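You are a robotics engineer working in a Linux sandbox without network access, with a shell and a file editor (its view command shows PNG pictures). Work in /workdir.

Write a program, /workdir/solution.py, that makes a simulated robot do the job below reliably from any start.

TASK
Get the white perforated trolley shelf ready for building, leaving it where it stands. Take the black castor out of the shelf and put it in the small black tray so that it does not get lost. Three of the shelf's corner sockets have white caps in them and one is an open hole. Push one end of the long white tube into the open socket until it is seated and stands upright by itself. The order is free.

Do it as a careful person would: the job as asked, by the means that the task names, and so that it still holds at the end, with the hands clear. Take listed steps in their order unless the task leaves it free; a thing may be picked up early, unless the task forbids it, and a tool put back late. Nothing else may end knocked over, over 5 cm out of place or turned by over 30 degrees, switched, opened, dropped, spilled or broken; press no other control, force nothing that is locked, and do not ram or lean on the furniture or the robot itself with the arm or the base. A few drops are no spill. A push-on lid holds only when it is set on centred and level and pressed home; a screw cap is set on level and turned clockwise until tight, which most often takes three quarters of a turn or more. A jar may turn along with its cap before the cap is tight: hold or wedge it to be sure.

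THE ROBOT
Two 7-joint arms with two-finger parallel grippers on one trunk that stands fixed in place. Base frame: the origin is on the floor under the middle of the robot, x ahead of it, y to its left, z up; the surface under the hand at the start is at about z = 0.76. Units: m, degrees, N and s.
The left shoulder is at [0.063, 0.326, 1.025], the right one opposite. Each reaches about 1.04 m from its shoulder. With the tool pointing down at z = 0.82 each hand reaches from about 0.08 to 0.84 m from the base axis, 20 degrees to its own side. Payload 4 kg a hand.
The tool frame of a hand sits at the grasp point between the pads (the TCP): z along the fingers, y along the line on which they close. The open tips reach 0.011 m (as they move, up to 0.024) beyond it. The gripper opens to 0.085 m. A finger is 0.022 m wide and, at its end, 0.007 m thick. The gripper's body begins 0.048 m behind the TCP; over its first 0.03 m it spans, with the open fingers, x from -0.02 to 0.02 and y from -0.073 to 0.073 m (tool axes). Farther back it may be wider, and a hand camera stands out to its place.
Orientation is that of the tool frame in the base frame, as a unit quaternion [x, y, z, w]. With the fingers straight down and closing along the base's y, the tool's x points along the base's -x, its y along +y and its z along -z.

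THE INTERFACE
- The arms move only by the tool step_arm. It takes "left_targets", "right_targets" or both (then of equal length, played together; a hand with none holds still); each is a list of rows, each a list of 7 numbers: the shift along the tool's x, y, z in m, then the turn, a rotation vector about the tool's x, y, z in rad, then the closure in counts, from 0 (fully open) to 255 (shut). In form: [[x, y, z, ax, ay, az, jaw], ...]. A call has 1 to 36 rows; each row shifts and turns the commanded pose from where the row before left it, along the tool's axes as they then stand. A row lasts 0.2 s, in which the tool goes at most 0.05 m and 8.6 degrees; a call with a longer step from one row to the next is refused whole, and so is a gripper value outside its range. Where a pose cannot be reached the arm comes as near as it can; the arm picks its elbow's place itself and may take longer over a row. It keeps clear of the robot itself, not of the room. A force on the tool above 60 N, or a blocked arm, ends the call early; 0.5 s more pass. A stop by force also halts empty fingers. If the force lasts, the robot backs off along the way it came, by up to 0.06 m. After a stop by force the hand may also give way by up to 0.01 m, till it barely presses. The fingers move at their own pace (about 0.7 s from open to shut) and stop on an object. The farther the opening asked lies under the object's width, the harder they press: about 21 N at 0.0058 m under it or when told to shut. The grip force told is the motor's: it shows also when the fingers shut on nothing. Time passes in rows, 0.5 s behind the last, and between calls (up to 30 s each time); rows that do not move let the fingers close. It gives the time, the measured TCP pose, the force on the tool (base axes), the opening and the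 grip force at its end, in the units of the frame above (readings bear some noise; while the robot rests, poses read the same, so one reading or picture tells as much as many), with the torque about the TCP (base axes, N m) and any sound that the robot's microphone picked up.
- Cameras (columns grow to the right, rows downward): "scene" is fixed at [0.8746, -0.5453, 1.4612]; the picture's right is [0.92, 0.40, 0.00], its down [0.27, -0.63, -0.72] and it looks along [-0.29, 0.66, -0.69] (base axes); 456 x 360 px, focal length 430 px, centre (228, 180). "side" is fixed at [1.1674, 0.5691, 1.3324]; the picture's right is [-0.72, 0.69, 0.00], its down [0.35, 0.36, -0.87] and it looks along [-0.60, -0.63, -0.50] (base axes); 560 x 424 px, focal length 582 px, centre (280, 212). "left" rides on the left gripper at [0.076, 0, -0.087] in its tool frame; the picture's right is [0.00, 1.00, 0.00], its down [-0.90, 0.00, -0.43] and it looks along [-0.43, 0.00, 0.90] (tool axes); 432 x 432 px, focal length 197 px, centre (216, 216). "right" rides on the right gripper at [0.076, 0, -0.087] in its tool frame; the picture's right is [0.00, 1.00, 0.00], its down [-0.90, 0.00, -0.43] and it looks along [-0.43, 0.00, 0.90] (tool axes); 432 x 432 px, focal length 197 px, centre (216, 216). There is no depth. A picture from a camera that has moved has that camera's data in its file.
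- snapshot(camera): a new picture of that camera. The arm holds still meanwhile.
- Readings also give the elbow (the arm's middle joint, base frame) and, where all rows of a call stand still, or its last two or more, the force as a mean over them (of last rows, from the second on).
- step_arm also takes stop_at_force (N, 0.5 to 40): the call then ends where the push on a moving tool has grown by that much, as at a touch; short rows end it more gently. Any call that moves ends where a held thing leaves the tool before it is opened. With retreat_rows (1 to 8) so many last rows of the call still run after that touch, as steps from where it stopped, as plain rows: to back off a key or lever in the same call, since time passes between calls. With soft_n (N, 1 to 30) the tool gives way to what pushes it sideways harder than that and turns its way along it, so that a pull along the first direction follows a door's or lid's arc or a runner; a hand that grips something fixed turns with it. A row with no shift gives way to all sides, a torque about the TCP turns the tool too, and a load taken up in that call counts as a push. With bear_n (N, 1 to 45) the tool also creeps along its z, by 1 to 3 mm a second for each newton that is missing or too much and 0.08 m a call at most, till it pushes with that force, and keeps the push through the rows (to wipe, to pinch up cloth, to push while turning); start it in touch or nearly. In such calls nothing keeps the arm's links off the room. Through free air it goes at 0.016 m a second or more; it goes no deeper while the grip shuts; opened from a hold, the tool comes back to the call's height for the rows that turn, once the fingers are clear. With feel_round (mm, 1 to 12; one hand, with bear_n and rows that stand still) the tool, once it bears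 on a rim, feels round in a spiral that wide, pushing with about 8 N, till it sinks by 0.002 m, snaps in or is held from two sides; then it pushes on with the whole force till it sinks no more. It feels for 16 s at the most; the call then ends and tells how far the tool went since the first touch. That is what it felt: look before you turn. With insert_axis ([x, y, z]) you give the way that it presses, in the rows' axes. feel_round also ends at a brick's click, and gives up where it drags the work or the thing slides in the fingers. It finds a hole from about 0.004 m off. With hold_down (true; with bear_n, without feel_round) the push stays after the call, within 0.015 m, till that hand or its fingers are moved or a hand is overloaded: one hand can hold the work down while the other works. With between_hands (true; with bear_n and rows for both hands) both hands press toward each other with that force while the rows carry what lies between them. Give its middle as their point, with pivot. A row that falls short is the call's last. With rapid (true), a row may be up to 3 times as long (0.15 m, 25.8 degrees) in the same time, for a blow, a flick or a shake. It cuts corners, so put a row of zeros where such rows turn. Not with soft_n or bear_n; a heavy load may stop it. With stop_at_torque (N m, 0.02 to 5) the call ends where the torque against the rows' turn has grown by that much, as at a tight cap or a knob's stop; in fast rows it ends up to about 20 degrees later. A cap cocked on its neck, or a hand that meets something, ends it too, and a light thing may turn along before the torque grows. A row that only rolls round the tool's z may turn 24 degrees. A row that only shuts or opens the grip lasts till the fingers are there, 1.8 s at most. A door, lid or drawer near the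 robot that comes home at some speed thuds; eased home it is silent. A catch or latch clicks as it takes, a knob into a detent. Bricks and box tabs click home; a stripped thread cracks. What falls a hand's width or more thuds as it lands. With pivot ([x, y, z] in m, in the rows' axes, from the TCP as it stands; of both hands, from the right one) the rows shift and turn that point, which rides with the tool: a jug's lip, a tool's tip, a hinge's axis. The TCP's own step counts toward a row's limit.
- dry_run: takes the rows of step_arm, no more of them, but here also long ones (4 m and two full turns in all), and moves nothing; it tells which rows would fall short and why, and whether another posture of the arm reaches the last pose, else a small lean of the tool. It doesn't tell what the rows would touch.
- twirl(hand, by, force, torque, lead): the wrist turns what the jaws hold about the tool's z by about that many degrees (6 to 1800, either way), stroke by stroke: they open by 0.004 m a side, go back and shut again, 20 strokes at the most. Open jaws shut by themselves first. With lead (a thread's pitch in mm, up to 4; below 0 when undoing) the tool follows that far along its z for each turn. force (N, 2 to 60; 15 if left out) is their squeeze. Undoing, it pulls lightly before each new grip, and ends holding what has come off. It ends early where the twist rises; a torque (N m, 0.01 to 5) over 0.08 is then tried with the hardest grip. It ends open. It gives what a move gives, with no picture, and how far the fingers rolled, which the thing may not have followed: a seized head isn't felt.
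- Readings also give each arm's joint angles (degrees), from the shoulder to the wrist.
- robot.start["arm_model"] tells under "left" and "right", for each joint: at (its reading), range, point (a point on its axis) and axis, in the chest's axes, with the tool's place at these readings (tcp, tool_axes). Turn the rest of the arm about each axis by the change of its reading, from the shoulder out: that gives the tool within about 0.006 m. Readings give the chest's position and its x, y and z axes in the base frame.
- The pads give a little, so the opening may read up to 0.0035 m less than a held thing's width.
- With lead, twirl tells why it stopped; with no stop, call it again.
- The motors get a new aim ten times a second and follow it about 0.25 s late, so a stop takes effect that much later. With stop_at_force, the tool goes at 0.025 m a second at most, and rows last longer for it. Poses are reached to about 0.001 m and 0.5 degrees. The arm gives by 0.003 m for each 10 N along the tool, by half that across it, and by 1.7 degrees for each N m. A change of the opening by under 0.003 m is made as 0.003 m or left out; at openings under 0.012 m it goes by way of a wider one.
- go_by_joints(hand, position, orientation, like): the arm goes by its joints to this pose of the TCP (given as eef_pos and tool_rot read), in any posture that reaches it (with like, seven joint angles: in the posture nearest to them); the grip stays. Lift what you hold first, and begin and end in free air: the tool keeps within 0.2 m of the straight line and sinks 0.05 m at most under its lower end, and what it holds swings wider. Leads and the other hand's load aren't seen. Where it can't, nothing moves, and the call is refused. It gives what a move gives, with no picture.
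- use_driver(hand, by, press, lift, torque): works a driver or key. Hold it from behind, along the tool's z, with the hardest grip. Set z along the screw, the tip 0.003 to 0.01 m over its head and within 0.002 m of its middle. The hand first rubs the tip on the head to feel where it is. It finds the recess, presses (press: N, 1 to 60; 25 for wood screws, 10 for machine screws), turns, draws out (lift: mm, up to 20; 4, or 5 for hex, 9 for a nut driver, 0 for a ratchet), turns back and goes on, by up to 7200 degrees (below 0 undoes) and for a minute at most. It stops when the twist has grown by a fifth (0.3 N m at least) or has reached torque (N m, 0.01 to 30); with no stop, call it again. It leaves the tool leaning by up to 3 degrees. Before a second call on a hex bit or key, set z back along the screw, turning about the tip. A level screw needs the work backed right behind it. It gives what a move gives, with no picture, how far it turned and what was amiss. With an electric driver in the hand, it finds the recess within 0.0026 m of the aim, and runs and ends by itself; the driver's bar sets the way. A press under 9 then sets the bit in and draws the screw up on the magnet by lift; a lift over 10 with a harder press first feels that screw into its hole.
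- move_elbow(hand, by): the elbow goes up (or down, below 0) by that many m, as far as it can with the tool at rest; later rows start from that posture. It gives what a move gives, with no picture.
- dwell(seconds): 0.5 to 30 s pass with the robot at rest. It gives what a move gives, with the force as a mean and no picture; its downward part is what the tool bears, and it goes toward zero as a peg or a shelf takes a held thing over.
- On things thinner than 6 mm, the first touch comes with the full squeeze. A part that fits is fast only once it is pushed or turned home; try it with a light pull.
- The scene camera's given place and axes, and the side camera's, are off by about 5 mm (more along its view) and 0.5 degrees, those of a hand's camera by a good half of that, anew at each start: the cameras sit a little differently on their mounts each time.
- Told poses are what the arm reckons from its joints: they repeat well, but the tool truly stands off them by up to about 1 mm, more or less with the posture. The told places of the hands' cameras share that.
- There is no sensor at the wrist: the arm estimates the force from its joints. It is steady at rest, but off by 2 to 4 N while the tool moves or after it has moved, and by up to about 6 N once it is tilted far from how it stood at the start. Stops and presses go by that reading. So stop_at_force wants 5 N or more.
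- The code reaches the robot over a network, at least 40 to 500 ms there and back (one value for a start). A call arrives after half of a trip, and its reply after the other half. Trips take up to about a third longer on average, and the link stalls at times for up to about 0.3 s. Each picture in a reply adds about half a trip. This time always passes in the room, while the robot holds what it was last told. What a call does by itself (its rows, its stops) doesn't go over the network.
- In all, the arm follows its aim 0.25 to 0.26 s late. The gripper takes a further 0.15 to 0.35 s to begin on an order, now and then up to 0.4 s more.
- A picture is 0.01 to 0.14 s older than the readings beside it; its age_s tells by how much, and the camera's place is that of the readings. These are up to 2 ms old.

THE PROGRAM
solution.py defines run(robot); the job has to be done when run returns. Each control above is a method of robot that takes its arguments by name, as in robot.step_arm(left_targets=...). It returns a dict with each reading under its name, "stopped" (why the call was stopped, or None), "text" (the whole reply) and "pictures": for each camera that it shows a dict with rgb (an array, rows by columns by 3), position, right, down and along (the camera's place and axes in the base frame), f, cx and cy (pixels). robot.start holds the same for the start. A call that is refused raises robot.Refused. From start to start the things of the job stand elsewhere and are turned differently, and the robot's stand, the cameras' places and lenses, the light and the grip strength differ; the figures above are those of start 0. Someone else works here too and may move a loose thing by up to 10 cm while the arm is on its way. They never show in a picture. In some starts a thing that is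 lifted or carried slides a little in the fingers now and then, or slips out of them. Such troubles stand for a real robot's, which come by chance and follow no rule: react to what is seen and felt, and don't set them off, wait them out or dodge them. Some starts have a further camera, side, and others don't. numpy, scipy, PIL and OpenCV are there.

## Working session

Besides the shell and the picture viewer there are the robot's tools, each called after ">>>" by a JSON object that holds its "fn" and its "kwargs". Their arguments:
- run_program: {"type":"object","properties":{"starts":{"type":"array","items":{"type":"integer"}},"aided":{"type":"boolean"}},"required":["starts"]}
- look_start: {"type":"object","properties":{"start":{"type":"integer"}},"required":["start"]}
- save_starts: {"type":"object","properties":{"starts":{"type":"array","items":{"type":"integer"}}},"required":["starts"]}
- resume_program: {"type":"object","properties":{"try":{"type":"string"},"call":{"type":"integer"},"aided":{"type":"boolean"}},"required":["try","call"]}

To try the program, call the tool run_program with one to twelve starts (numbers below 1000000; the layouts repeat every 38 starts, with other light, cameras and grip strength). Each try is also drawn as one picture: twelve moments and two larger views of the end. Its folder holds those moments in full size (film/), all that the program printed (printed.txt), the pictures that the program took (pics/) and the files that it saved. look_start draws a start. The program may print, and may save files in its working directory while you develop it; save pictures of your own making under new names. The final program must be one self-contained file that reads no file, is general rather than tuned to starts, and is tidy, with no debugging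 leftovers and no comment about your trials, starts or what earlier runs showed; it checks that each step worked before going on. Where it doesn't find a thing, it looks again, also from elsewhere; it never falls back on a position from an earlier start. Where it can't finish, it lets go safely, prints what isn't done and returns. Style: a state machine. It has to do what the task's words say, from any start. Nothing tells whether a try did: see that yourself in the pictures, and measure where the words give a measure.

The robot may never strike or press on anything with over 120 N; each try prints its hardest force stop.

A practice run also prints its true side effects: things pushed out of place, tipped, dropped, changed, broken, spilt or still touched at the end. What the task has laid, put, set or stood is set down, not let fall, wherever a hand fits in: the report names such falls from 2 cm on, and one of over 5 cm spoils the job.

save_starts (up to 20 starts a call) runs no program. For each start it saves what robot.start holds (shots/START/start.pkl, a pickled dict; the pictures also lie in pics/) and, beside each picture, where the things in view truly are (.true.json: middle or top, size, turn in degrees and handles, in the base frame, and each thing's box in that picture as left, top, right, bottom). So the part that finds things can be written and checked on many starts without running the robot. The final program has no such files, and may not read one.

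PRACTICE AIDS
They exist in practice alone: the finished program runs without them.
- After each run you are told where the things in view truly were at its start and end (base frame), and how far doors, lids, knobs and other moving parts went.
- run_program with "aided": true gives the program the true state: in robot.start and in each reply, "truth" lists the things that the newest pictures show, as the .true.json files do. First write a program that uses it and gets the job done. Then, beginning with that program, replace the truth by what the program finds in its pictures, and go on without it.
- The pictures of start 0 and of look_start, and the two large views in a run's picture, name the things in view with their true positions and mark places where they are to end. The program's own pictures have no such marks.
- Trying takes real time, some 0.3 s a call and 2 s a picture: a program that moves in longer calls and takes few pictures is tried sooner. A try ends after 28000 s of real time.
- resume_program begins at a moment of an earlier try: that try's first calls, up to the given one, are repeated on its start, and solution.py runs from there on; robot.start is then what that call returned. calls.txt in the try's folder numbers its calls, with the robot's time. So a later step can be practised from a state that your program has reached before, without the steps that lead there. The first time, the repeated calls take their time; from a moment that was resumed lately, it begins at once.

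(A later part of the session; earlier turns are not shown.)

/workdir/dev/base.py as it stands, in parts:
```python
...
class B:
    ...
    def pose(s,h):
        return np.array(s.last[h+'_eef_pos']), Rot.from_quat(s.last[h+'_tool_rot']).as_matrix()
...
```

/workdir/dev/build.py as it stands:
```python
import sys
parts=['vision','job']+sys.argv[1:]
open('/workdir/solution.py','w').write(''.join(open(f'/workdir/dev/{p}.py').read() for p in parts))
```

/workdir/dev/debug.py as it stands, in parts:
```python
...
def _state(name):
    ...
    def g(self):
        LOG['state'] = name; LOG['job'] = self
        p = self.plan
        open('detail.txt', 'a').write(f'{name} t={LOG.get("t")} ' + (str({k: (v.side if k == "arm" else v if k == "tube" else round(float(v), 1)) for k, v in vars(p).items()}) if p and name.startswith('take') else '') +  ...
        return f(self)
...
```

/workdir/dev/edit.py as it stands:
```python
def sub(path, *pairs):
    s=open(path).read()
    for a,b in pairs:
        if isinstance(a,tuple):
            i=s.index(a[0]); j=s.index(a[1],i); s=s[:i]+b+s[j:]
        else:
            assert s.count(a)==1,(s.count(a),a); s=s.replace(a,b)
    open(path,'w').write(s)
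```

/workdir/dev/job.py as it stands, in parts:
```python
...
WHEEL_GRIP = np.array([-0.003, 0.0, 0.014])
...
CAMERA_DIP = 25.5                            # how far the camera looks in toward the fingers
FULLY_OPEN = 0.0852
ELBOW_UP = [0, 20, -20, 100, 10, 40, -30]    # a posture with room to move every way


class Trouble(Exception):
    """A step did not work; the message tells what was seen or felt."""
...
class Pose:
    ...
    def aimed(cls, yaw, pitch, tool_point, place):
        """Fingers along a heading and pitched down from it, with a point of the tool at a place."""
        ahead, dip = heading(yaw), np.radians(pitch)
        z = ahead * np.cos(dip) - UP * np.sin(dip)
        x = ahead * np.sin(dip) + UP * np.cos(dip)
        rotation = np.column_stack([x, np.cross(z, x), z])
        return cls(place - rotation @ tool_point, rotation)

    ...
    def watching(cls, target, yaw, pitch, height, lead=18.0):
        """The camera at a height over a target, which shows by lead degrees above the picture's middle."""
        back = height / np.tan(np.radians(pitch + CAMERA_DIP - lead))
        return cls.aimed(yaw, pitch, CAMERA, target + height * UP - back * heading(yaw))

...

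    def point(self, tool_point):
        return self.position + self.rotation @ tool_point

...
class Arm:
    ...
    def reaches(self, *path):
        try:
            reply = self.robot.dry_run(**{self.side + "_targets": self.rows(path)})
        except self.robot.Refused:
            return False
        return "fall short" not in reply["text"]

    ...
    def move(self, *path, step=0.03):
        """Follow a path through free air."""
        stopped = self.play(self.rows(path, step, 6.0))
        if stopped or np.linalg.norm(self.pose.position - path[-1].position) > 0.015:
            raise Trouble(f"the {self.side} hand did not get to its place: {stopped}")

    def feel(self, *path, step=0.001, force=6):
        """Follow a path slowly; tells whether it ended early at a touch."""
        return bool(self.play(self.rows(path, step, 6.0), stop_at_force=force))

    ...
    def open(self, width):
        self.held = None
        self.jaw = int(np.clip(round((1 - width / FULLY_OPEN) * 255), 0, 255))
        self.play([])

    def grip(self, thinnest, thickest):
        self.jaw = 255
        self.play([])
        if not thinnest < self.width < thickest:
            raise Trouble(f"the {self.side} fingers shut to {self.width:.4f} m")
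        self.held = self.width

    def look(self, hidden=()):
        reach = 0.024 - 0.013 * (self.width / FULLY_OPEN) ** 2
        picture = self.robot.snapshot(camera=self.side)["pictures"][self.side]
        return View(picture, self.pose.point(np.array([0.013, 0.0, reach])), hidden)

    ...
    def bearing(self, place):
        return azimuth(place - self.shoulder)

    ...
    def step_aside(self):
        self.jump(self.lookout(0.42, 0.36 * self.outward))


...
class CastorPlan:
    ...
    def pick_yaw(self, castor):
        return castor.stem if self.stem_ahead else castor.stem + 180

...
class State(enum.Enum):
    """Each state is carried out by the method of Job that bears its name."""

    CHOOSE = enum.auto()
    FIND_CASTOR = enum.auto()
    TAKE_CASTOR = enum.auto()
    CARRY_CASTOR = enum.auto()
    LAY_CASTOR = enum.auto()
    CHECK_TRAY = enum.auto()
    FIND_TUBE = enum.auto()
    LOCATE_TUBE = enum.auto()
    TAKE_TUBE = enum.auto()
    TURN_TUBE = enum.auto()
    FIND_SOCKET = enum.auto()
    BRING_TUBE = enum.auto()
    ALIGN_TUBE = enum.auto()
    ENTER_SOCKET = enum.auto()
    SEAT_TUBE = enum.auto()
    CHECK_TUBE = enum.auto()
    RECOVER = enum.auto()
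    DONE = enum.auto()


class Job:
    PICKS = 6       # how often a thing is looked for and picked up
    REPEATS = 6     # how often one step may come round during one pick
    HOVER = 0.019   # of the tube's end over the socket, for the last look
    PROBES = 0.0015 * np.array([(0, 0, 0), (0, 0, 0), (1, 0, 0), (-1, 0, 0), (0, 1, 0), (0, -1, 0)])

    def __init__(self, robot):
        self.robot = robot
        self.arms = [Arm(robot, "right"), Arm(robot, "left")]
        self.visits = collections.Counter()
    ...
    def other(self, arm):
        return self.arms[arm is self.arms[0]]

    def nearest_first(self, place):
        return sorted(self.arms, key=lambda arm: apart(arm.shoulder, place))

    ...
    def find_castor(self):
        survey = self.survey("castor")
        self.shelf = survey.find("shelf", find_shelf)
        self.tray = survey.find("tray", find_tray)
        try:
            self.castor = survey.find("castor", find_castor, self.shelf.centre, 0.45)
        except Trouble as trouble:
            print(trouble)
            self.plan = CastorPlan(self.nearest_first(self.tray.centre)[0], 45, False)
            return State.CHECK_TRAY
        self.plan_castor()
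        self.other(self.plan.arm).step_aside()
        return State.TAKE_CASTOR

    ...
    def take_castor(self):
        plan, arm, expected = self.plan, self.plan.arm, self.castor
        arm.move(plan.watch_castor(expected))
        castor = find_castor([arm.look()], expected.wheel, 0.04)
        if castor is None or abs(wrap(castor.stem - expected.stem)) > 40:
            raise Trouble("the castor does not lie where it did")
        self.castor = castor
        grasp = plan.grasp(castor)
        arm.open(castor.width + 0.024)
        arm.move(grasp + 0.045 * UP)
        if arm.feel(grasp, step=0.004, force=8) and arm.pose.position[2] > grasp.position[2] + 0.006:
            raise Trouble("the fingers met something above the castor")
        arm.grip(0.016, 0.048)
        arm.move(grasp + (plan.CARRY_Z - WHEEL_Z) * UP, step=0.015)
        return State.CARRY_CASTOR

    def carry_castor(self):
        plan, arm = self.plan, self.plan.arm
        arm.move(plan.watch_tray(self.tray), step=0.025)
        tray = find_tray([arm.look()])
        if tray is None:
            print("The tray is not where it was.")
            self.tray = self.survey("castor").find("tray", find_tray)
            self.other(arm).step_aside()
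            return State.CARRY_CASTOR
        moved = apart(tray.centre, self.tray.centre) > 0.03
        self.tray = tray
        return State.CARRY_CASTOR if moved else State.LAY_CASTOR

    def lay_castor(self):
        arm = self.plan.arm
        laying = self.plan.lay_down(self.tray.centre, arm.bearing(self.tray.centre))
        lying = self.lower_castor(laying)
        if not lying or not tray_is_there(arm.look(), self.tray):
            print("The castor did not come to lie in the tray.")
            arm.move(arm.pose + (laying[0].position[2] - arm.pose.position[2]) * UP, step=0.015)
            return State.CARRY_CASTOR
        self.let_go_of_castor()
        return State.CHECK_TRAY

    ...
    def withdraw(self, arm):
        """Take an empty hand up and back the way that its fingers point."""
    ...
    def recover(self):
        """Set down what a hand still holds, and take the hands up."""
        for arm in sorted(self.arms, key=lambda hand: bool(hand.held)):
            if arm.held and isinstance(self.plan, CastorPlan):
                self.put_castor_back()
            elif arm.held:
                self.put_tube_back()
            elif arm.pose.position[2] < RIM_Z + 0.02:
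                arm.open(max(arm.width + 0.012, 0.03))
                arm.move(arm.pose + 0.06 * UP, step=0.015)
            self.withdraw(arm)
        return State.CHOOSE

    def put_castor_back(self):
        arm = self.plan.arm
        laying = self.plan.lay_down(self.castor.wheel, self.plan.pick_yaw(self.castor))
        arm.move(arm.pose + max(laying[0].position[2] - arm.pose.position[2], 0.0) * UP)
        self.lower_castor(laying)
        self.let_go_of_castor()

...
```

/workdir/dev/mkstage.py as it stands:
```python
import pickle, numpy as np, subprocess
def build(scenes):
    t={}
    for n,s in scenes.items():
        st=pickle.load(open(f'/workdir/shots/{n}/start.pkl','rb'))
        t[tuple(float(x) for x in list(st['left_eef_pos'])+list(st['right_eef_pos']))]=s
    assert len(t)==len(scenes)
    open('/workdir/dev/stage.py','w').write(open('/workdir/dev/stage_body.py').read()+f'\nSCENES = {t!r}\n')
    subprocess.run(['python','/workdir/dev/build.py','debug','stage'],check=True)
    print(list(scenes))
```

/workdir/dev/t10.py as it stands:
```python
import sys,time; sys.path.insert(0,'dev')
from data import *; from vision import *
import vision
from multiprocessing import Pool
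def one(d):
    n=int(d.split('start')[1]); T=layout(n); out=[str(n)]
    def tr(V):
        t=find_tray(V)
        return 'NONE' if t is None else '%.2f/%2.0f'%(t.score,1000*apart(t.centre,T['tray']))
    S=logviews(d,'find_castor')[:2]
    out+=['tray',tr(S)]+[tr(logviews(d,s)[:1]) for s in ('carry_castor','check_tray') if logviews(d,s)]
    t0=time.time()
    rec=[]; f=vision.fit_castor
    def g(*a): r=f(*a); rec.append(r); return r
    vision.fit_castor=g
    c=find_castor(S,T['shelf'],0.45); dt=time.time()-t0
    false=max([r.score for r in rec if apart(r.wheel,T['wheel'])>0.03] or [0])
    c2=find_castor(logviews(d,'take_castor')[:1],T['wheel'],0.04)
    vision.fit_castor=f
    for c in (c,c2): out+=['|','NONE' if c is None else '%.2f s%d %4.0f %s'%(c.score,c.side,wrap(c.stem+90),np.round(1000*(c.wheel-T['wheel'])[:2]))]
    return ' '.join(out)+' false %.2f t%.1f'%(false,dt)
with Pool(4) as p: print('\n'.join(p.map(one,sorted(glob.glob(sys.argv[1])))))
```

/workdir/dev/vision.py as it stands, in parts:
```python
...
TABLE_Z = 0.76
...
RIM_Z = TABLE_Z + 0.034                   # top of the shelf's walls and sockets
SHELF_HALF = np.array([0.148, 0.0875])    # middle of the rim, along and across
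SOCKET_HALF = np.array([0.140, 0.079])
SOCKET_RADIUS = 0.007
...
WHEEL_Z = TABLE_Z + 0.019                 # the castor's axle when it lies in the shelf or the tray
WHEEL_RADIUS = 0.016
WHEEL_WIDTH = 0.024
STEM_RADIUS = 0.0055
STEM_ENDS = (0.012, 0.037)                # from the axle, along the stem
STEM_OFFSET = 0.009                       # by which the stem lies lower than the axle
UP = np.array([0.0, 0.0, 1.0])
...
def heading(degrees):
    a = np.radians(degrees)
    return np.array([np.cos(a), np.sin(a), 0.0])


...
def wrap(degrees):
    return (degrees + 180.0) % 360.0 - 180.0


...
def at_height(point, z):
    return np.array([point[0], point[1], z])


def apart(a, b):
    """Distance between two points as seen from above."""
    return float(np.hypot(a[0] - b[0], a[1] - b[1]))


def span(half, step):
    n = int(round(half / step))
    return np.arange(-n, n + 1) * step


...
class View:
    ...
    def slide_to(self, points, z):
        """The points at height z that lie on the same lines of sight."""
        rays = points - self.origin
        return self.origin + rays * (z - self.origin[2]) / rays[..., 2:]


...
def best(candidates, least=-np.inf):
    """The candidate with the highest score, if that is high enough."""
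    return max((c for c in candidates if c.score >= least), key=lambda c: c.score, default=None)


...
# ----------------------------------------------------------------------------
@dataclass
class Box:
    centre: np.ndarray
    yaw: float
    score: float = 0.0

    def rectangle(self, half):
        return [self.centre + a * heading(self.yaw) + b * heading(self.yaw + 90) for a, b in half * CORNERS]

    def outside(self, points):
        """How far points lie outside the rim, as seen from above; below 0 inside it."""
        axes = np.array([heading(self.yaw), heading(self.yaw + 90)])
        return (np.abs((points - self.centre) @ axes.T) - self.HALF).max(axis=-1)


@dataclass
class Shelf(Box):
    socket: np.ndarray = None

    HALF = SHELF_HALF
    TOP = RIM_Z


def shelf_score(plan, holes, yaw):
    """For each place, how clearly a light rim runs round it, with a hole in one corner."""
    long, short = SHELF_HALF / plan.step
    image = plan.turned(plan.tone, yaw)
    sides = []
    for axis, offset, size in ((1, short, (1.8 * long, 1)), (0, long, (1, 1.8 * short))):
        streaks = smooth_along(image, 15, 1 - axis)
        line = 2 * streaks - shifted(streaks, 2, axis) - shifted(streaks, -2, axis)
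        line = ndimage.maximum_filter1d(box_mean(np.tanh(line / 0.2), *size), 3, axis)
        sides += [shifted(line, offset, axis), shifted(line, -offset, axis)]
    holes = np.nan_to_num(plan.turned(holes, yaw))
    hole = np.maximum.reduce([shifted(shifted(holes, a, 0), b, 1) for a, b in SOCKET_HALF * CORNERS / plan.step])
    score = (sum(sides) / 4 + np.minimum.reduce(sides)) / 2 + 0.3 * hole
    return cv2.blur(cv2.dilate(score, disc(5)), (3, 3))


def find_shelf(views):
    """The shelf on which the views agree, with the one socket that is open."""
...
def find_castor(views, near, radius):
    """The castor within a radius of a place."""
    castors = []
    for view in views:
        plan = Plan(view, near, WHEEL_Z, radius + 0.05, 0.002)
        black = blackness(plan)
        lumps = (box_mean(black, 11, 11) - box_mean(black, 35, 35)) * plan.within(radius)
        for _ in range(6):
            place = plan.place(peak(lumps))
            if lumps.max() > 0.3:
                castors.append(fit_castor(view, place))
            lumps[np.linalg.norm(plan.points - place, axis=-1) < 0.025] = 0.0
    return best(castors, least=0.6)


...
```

```bash
cd /workdir; grep -n 'take_castor' runs/013_start20/detail.txt | cut -c1-120; tail -22 runs/013_start20/detail.txt | cut -c1-220; echo; sed -n '/^take_castor t=66/,/^carry/p' runs/013_start12/detail.txt | cut -c1-150;  sed -n '/^take_castor t=70/,/^carry/p' runs/013_start10/detail.txt | cut -c1-150; tail -5 runs/013_start20/calls.txt | cut -c1-300
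```

```text
9:take_castor t=30.0 {'arm': 'right', 'pitch': 55.0, 'stem_ahead': 0.0}
31:take_castor t=82.0 {'arm': 'right', 'pitch': 55.0, 'stem_ahead': 1.0}
51:take_castor t=127.9 {'arm': 'right', 'pitch': 55.0, 'stem_ahead': 1.0}
74:take_castor t=179.7 {'arm': 'right', 'pitch': 55.0, 'stem_ahead': 1.0}
94:take_castor t=223.0 {'arm': 'right', 'pitch': 55.0, 'stem_ahead': 1.0}
112:take_castor t=266.4 {'arm': 'right', 'pitch': 55.0, 'stem_ahead': 1.0}
       r [ 0.786  -0.1808  0.8259] F[ 1.1 -1.1  1.6] w0.0563 g0.0  
       r [ 0.7861 -0.1807  0.8261] F[ 1.1 -0.9  1.8] w0.0 g23.7  
recover t=240.2 
       l [0.3617 0.3685 1.0553] F[0.3 2.3 0.1] w0.0851 g0.1  
choose t=243.6 
find_castor t=243.6 
       r [ 0.786  -0.1806  0.8262] F[ 1.1 -1.3  1.2] w0.0851 g0.1  
       r [ 0.4608 -0.1821  1.0558] F[-0.8  0.3  1. ] w0.0851 g0.1  
       l [0.4604 0.1215 1.055 ] F[-1.   1.6  0.5] w0.0851 g0.2  
   find_shelf Shelf(centre=array([ 0.666, -0.172,  0.794]), yaw=np.float64(90.0), score=1.033078908920288, socket=array([ 0.587, -0.032,  0.794]))
   find_tray Tray(centre=array([ 0.882 , -0.1872,  0.772 ]), yaw=np.float64(45.0), score=0.8625626342161775)
   find_castor Castor(wheel=array([ 0.7825, -0.1905,  0.779 ]), stem=-65.70334414841177, width=0.034603173480262095)
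       l [0.406  0.3616 1.0551] F[-1.3  2.2  1. ] w0.0851 g0.0  
take_castor t=266.4 {'arm': 'right', 'pitch': 55.0, 'stem_ahead': 1.0}
       r [ 0.7456 -0.1103  0.853 ] F[-1.  -0.6  0.4] w0.0851 g0.1  
   find_castor Castor(wheel=array([ 0.7888, -0.1842,  0.779 ]), stem=-68.31017335504569, width=0.032500962226269414)
       r [ 0.7456 -0.1102  0.8531] F[-1.  -0.6  0.4] w0.0563 g0.0  
       r [ 0.786  -0.1796  0.8368] F[ 1.  -0.8  0. ] w0.0563 g0.2  
       r [ 0.787  -0.1789  0.8167] F[ 0.2 -0.9  1.6] w0.0563 g0.2 stopped in row 9 (right hand): the force on the tool changed by as much as was asked; the commanded pose now lies on the row's line, as far along as t 
recover t=278.1 
       l [0.3615 0.3687 1.0552] F[-0.6  2.5  2.1] w0.0851 g0.0  
choose t=281.5 

take_castor t=66.7 {'arm': 'left', 'pitch': 55.0, 'stem_ahead': 0.0}
       l [0.691  0.0168 0.8528] F[ 0.4 -0.7 -1.2] w0.0851 g0.1  
   find_castor Castor(wheel=array([ 0.743 , -0.0574,  0.779 ]), stem=125.90502614248517, width=0.037201461072317255)
       l [0.6909 0.0169 0.8537] F[ 0.7 -1.  -1.3] w0.0608 g0.1  
       l [ 0.7392 -0.0533  0.8374] F[-0.6  0.1 -1.2] w0.0608 g0.2  
       l [ 0.7394 -0.0517  0.7908] F[-0.2 -0.2  0.5] w0.0612 g0.6  
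       l [ 0.7403 -0.0524  0.794 ] F[ 0.4 -0.6  2.9] w0.0256 g22.2  
       l [ 0.7396 -0.0531  0.8704] F[ 0.8  0.7 -2.1] w0.0256 g21.6  
carry_castor t=84.4 
take_castor t=70.7 {'arm': 'right', 'pitch': 55.0, 'stem_ahead': 1.0}
       r [ 0.6591 -0.1777  0.8536] F[ 1.  -0.7  1.6] w0.0851 g0.0  
   find_castor Castor(wheel=array([ 0.7311, -0.1346,  0.779 ]), stem=56.292514904712746, width=0.029952122957200067)
       r [ 0.6589 -0.1776  0.8537] F[ 0.9 -0.8  1.5] w0.0543 g0.0  
       r [ 0.7277 -0.1388  0.8375] F[0.1 0.  2.3] w0.0543 g0.0  
       r [ 0.7276 -0.1389  0.792 ] F[-0.3  0.7  1.8] w0.054 g0.0  
       r [ 0.7277 -0.1389  0.7923] F[-0.2  0.7  1.9] w0.0308 g31.8  
       r [ 0.7278 -0.1397  0.8724] F[0.5 0.3 2.1] w0.0308 g32.0  
carry_castor t=84.7 
112 278.1 s step_arm
113 278.5 s dry_run
114 279.0 s dry_run
115 279.4 s dry_run
116 281.5 s step_arm
```

View /workdir/runs/013_start20/film.png

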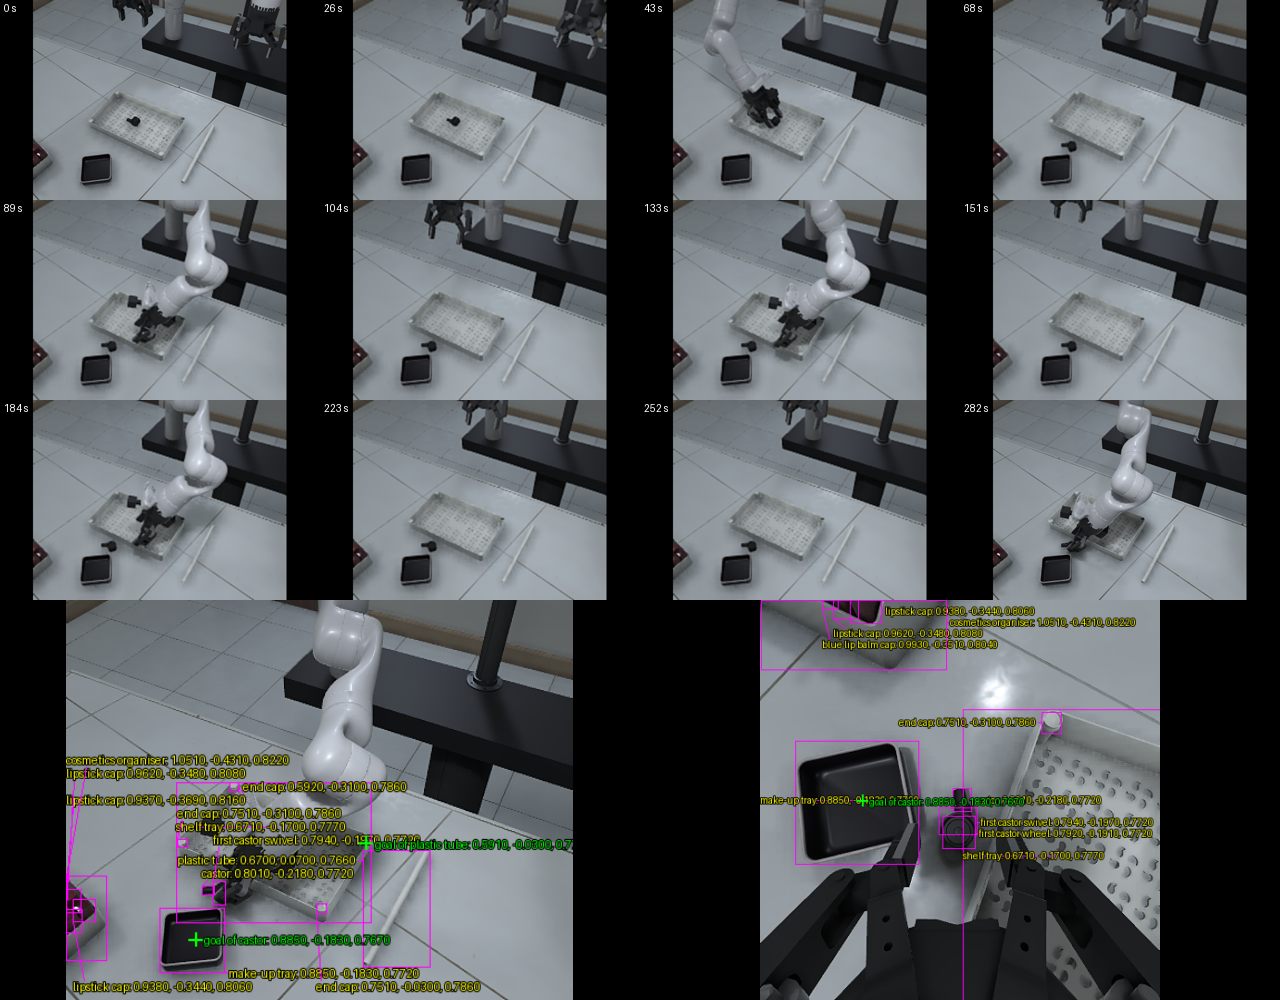

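```bash
cd /workdir; cat > /tmp/e.py <<'EOF'
import sys; sys.path.insert(0,'dev')
from edit import sub
sub('dev/vision.py',
("WHEEL_RADIUS = 0.016\nWHEEL_WIDTH = 0.024\nSTEM_RADIUS = 0.0055\nSTEM_ENDS = (0.012, 0.037) ","WHEEL_RADIUS = 0.014\nWHEEL_WIDTH = 0.022\nSTEM_RADIUS = 0.005\nSTEM_ENDS = (0.012, 0.035) "),
("    return best(castors, least=0.6)","    return best(castors, least=0.63)"),
)
sub('dev/job.py',
(("@dataclass\nclass CastorPlan:","@dataclass\nclass TubePlan:"),'''@dataclass
class Hold:
    """A way to put the fingers on the castor."""

    turn: float          # their heading, from that of the stem
    opening: float
    along: float = 0.0   # the grip's place from the axle: along the stem,
    back: float = 0.0    # toward the hand
    rise: float = 0.0    # and up


BY_WHEEL = [Hold(turn, 0.044) for turn in (180, 0)]
BY_STEM = [Hold(turn, 0.030, along=0.035) for turn in (180, 0)]
BY_TREAD = [Hold(turn, 0.048, along=0.002, back=0.009, rise=0.008) for turn in (90, -90)]


@dataclass
class CastorPlan:
    """The castor goes to the tray; from an awkward place it goes to the shelf's middle first."""

    arm: Arm
    pitch: float
    hold: Hold
    to_tray: bool

    CARRY_Z = TABLE_Z + 0.10

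    def watch_castor(self, castor):
        return Pose.watching(castor.wheel, castor.stem + self.hold.turn, self.pitch, 0.19, lead=12)

    def grasp(self, castor):
        hold, yaw = self.hold, castor.stem + self.hold.turn
        point = castor.wheel + hold.along * heading(castor.stem) - hold.back * heading(yaw) + hold.rise * UP
        return Pose.aimed(yaw, self.pitch, WHEEL_GRIP, point)

    def clearance(self, castor, boxes):
        """How far the open fingers, and the space between them, keep from the walls of boxes."""
        grasp = self.grasp(castor)
        points = np.array([
            grasp.point((x, y * (self.hold.opening / 2 + np.interp(z, *FINGER_THICKNESS)), z))
            for x in (-0.011, 0.011) for y in span(1, 0.5) for z in np.linspace(-0.04, 0.023, 16)])
        return min((np.sign(box.outside(castor.wheel)) * box.outside(points[points[:, 2] < box.TOP + 0.003]))
                   .min(initial=1.0) for box in boxes)

    def watch_tray(self, tray):
        return Pose.watching(tray.centre, self.arm.bearing(tray.centre), self.pitch, 0.22)

    def lay_down(self, place):
        """From over a place: the stem's tip is set down, and the wheel swung down beside it.

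        Held by the wheel's faces, the castor hangs stem down and ends turned over. Held
        otherwise it stays level, and the stem leads the way in the other direction.
        """
        yaw = self.arm.bearing(place)
        hangs = self.hold in BY_WHEEL and self.arm.width < WHEEL_WIDTH + 0.005
        fold = heading(yaw + self.hold.turn) * (1 if hangs else -1)
        return [Pose.aimed(yaw, self.pitch, WHEEL_GRIP, at_height(place, z) + along * fold)
                for along, z in ((-0.021, self.CARRY_Z), (-0.021, WHEEL_Z + 0.038), (-0.021, WHEEL_Z + 0.028),
                                 (0.004, WHEEL_Z + 0.017), (0.012, WHEEL_Z + 0.003))]

    def works(self, castor, tray, shelf):
        if abs(wrap(castor.stem + self.hold.turn - self.arm.bearing(castor.wheel))) > (100 if self.to_tray else 150):
            return False
        grasp = self.grasp(castor)
        onward = [self.watch_tray(tray), *self.lay_down(tray.centre)] if self.to_tray else self.lay_down(shelf.centre)
        return self.arm.reaches(self.watch_castor(castor), grasp + 0.05 * UP, grasp, grasp + 0.08 * UP, *onward)


'''),
("FULLY_OPEN = 0.0852\n","FULLY_OPEN = 0.0852\nFINGER_THICKNESS = ((-0.04, -0.015, 0.023), (0.030, 0.010, 0.007))    # places along z, and thickness there\n"),
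("    TAKE_CASTOR = enum.auto()\n","    LOCATE_CASTOR = enum.auto()\n    TAKE_CASTOR = enum.auto()\n"),
("CastorPlan(self.nearest_first(self.tray.centre)[0], 45, False)","CastorPlan(self.nearest_first(self.tray.centre)[0], 45, BY_WHEEL[0], True)"),
(("        self.plan_castor()\n        self.other","    def carry_castor"),'''        self.plan = self.plan_castor()
        return State.LOCATE_CASTOR

    def plan_castor(self):
        """The handiest plan among those that keep the fingers clearest of walls."""
        arms = self.nearest_first(self.tray.centre)
        plans = [CastorPlan(arm, pitch, hold, True) for pitch in (55, 45, 35) for arm in arms for hold in BY_WHEEL]
        plans += [CastorPlan(arm, pitch, hold, False) for holds in (BY_WHEEL, BY_STEM, BY_TREAD)
                  for pitch in (75, 60) for arm in self.nearest_first(self.castor.wheel) for hold in holds]
        for plan in sorted(plans, key=lambda plan: -min(self.clearance(plan), 0.006)):
            if self.clearance(plan) > 0.0 and plan.works(self.castor, self.tray, self.shelf):
                return plan
        raise Trouble("the fingers cannot get at the castor")

    def clearance(self, plan):
        return plan.clearance(self.castor, (self.shelf, self.tray))

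    def locate_castor(self):
        plan, arm, expected = self.plan, self.plan.arm, self.castor
        self.other(arm).step_aside()
        arm.move(plan.watch_castor(expected))
        view = arm.look()
        castor = find_castor([view], expected.wheel, 0.12)
        if castor is None:
            raise Trouble("the castor does not lie where it did")
        if self.shelf.outside(castor.wheel) > 0:
            castor.wheel = view.slide_to(castor.wheel, WHEEL_Z - SHELF_FLOOR)
        self.castor = castor
        as_expected = apart(castor.wheel, expected.wheel) < 0.03 and abs(wrap(castor.stem - expected.stem)) < 30
        if as_expected and self.clearance(plan) > 0.0:
            return State.TAKE_CASTOR
        print("The grip on the castor is planned anew.")
        arm.move(arm.pose + 0.10 * UP)
        self.plan = self.plan_castor()
        return State.LOCATE_CASTOR

    def take_castor(self):
        plan, arm = self.plan, self.plan.arm
        grasp = plan.grasp(self.castor)
        arm.open(plan.hold.opening)
        arm.move(grasp + 0.045 * UP)
        arm.feel(grasp, step=0.004, force=8)
        if arm.pose.position[2] > grasp.position[2] + 0.006:
            raise Trouble("the fingers met something above the castor")
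        arm.grip(0.016 if plan.to_tray else 0.007, plan.hold.opening - 0.005)
        arm.move(grasp + (plan.CARRY_Z - WHEEL_Z) * UP, step=0.015)
        if plan.to_tray:
            return State.CARRY_CASTOR
        print("The castor is laid in the shelf's middle, to be taken anew.")
        self.put_castor_back()
        self.withdraw(arm)
        return State.CHOOSE

'''),
("self.plan.lay_down(self.tray.centre, arm.bearing(self.tray.centre))","self.plan.lay_down(self.tray.centre)"),
("self.plan.lay_down(self.castor.wheel, self.plan.pick_yaw(self.castor))","self.plan.lay_down(self.shelf.centre)"),
('''            elif arm.pose.position[2] < RIM_Z + 0.02:
                arm.open(max(arm.width + 0.012, 0.03))
                arm.move(''','''            elif arm.pose.position[2] < RIM_Z + 0.05:
                arm.open(max(arm.width + 0.006, 0.036))
                arm.move('''),
("    def point(self, tool_point):\n        return self.position + self.rotation @ tool_point","    def point(self, tool_point):\n        return self.position + self.rotation @ tool_point"),
)
sub('dev/vision.py',("SOCKET_HALF = ","SHELF_FLOOR = 0.004                       # over the table\nSOCKET_HALF = "))
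sub('dev/debug.py',('''str({k: (v.side if k == "arm" else v if k == "tube" else round(float(v), 1)) for k, v in vars(p).items()}) if p and name.startswith('take')''','''str({k: (v.side if k == "arm" else v) for k, v in vars(p).items()}) + (' clear %.4f' % self.clearance(p) if name.endswith('castor') else '') if p and name.startswith(('take', 'locate'))'''))
EOF
python /tmp/e.py; sed -i "s/'%.2f s%d %4.0f %s'%(c.score,c.side,/'%.2f %4.0f %s'%(c.score,/" dev/t10.py;  python dev/t10.py 'runs/01[123]*' | cut -c1-120 | awk '{print}' | sed 's/tray.*| \(.*|\)/\1/' | awk '{printf "%s %s/%s/%s; ", $1,$2,$(NF-1),""} END{print ""}'; grep -h -A0 ' w0.02[0-9]* g[1-9][0-9]' runs/01[12]*/detail.txt | grep -o ' w0.02[0-9]*' | sort | uniq -c
```

```text
100 0.91/0.54/; 101 0.86/0.47/; 102 0.84/0.50/; 103 0.87/0.50/; 104 0.81/0.49/; 105 0.82/0.45/; 106 0.83/0.45/; 107 0.81/0.48/; 108 0.85/0.50/; 109 0.88/0.47/; 110 0.86/0.43/; 111 0.90/0.55/; 112 0.83/0.51/; 113 0.87/0.46/; 114 0.90/0.52/; 115 0.80/0.45/; 116 0.83/0.50/; 117 0.87/0.46/; 118 0.86/0.52/; 119 0.80/0.47/; 120 0.85/0.50/; 121 0.78/0.47/; 122 0.80/0.46/; 123 0.84/0.45/; 10 0.86/0.56/; 11 0.86/0.45/; 12 0.85/0.46/; 13 0.88/0.50/; 14 0.85/0.43/; 15 0.84/0.45/; 16 0.81/0.44/; 17 0.81/0.47/; 18 0.85/0.46/; 19 0.86/0.47/; 20 0.79/0.44/; 21 0.82/0.50/; 
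     59  w0.0235
     21  w0.0236
     61  w0.0237
      6  w0.0238
      6  w0.024
      1  w0.0241
```

```bash
cd /workdir; cat > /tmp/e.py <<'EOF'
import sys; sys.path.insert(0,'dev')
from edit import sub
sub('dev/job.py',
("expected.wheel, 0.12)","expected.wheel, 0.04)"),
("""        as_expected = apart(castor.wheel, expected.wheel) < 0.03 and abs(wrap(castor.stem - expected.stem)) < 30
        if as_expected and self""","""        if abs(wrap(castor.stem - expected.stem)) < 30 and self"""),
("        if castor is None:\n            raise Trouble(\"the castor does not lie","        if castor is None or apart(castor.wheel, expected.wheel) > 0.025:\n            raise Trouble(\"the castor does not lie"),
("PICKS = 6 ","PICKS = 8 "),
)
EOF
python /tmp/e.py; python - <<'EOF'
import sys; sys.path.insert(0,'/workdir/dev')
from mkstage import build
T=('skip','tube')
build({10:[T,('drop','take_castor',1,0.5,'')],
 11:[T,('drop','take_castor',1,1.0,'')],
 12:[T,('drop','carry_castor',1,0.4,'')],
 14:[T,('drop','lay_castor',1,0.3,'')],
 15:[T,('drop','lay_castor',1,0.7,'')],
 20:[T,('drop','carry_castor',1,1.0,'')],
 21:[T,('drop','carry_castor',1,0.6,'')],
 22:[T,('drop','carry_castor',1,0.9,'')],
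})
EOF
cat > dev/brief.py <<'EOF'
import sys,glob,re
for d in sorted(glob.glob(sys.argv[1])):
    print('==',d)
    for l in open(d+'/detail.txt'):
        if re.match(sys.argv[2] if len(sys.argv)>2 else r'(locate|take)_',l): print('  ',l.strip().replace('np.float64','').replace('array','')[:int(sys.argv[3]) if len(sys.argv)>3 else 170])
EOF
```

```text
[10, 11, 12, 14, 15, 20, 21, 22]
```

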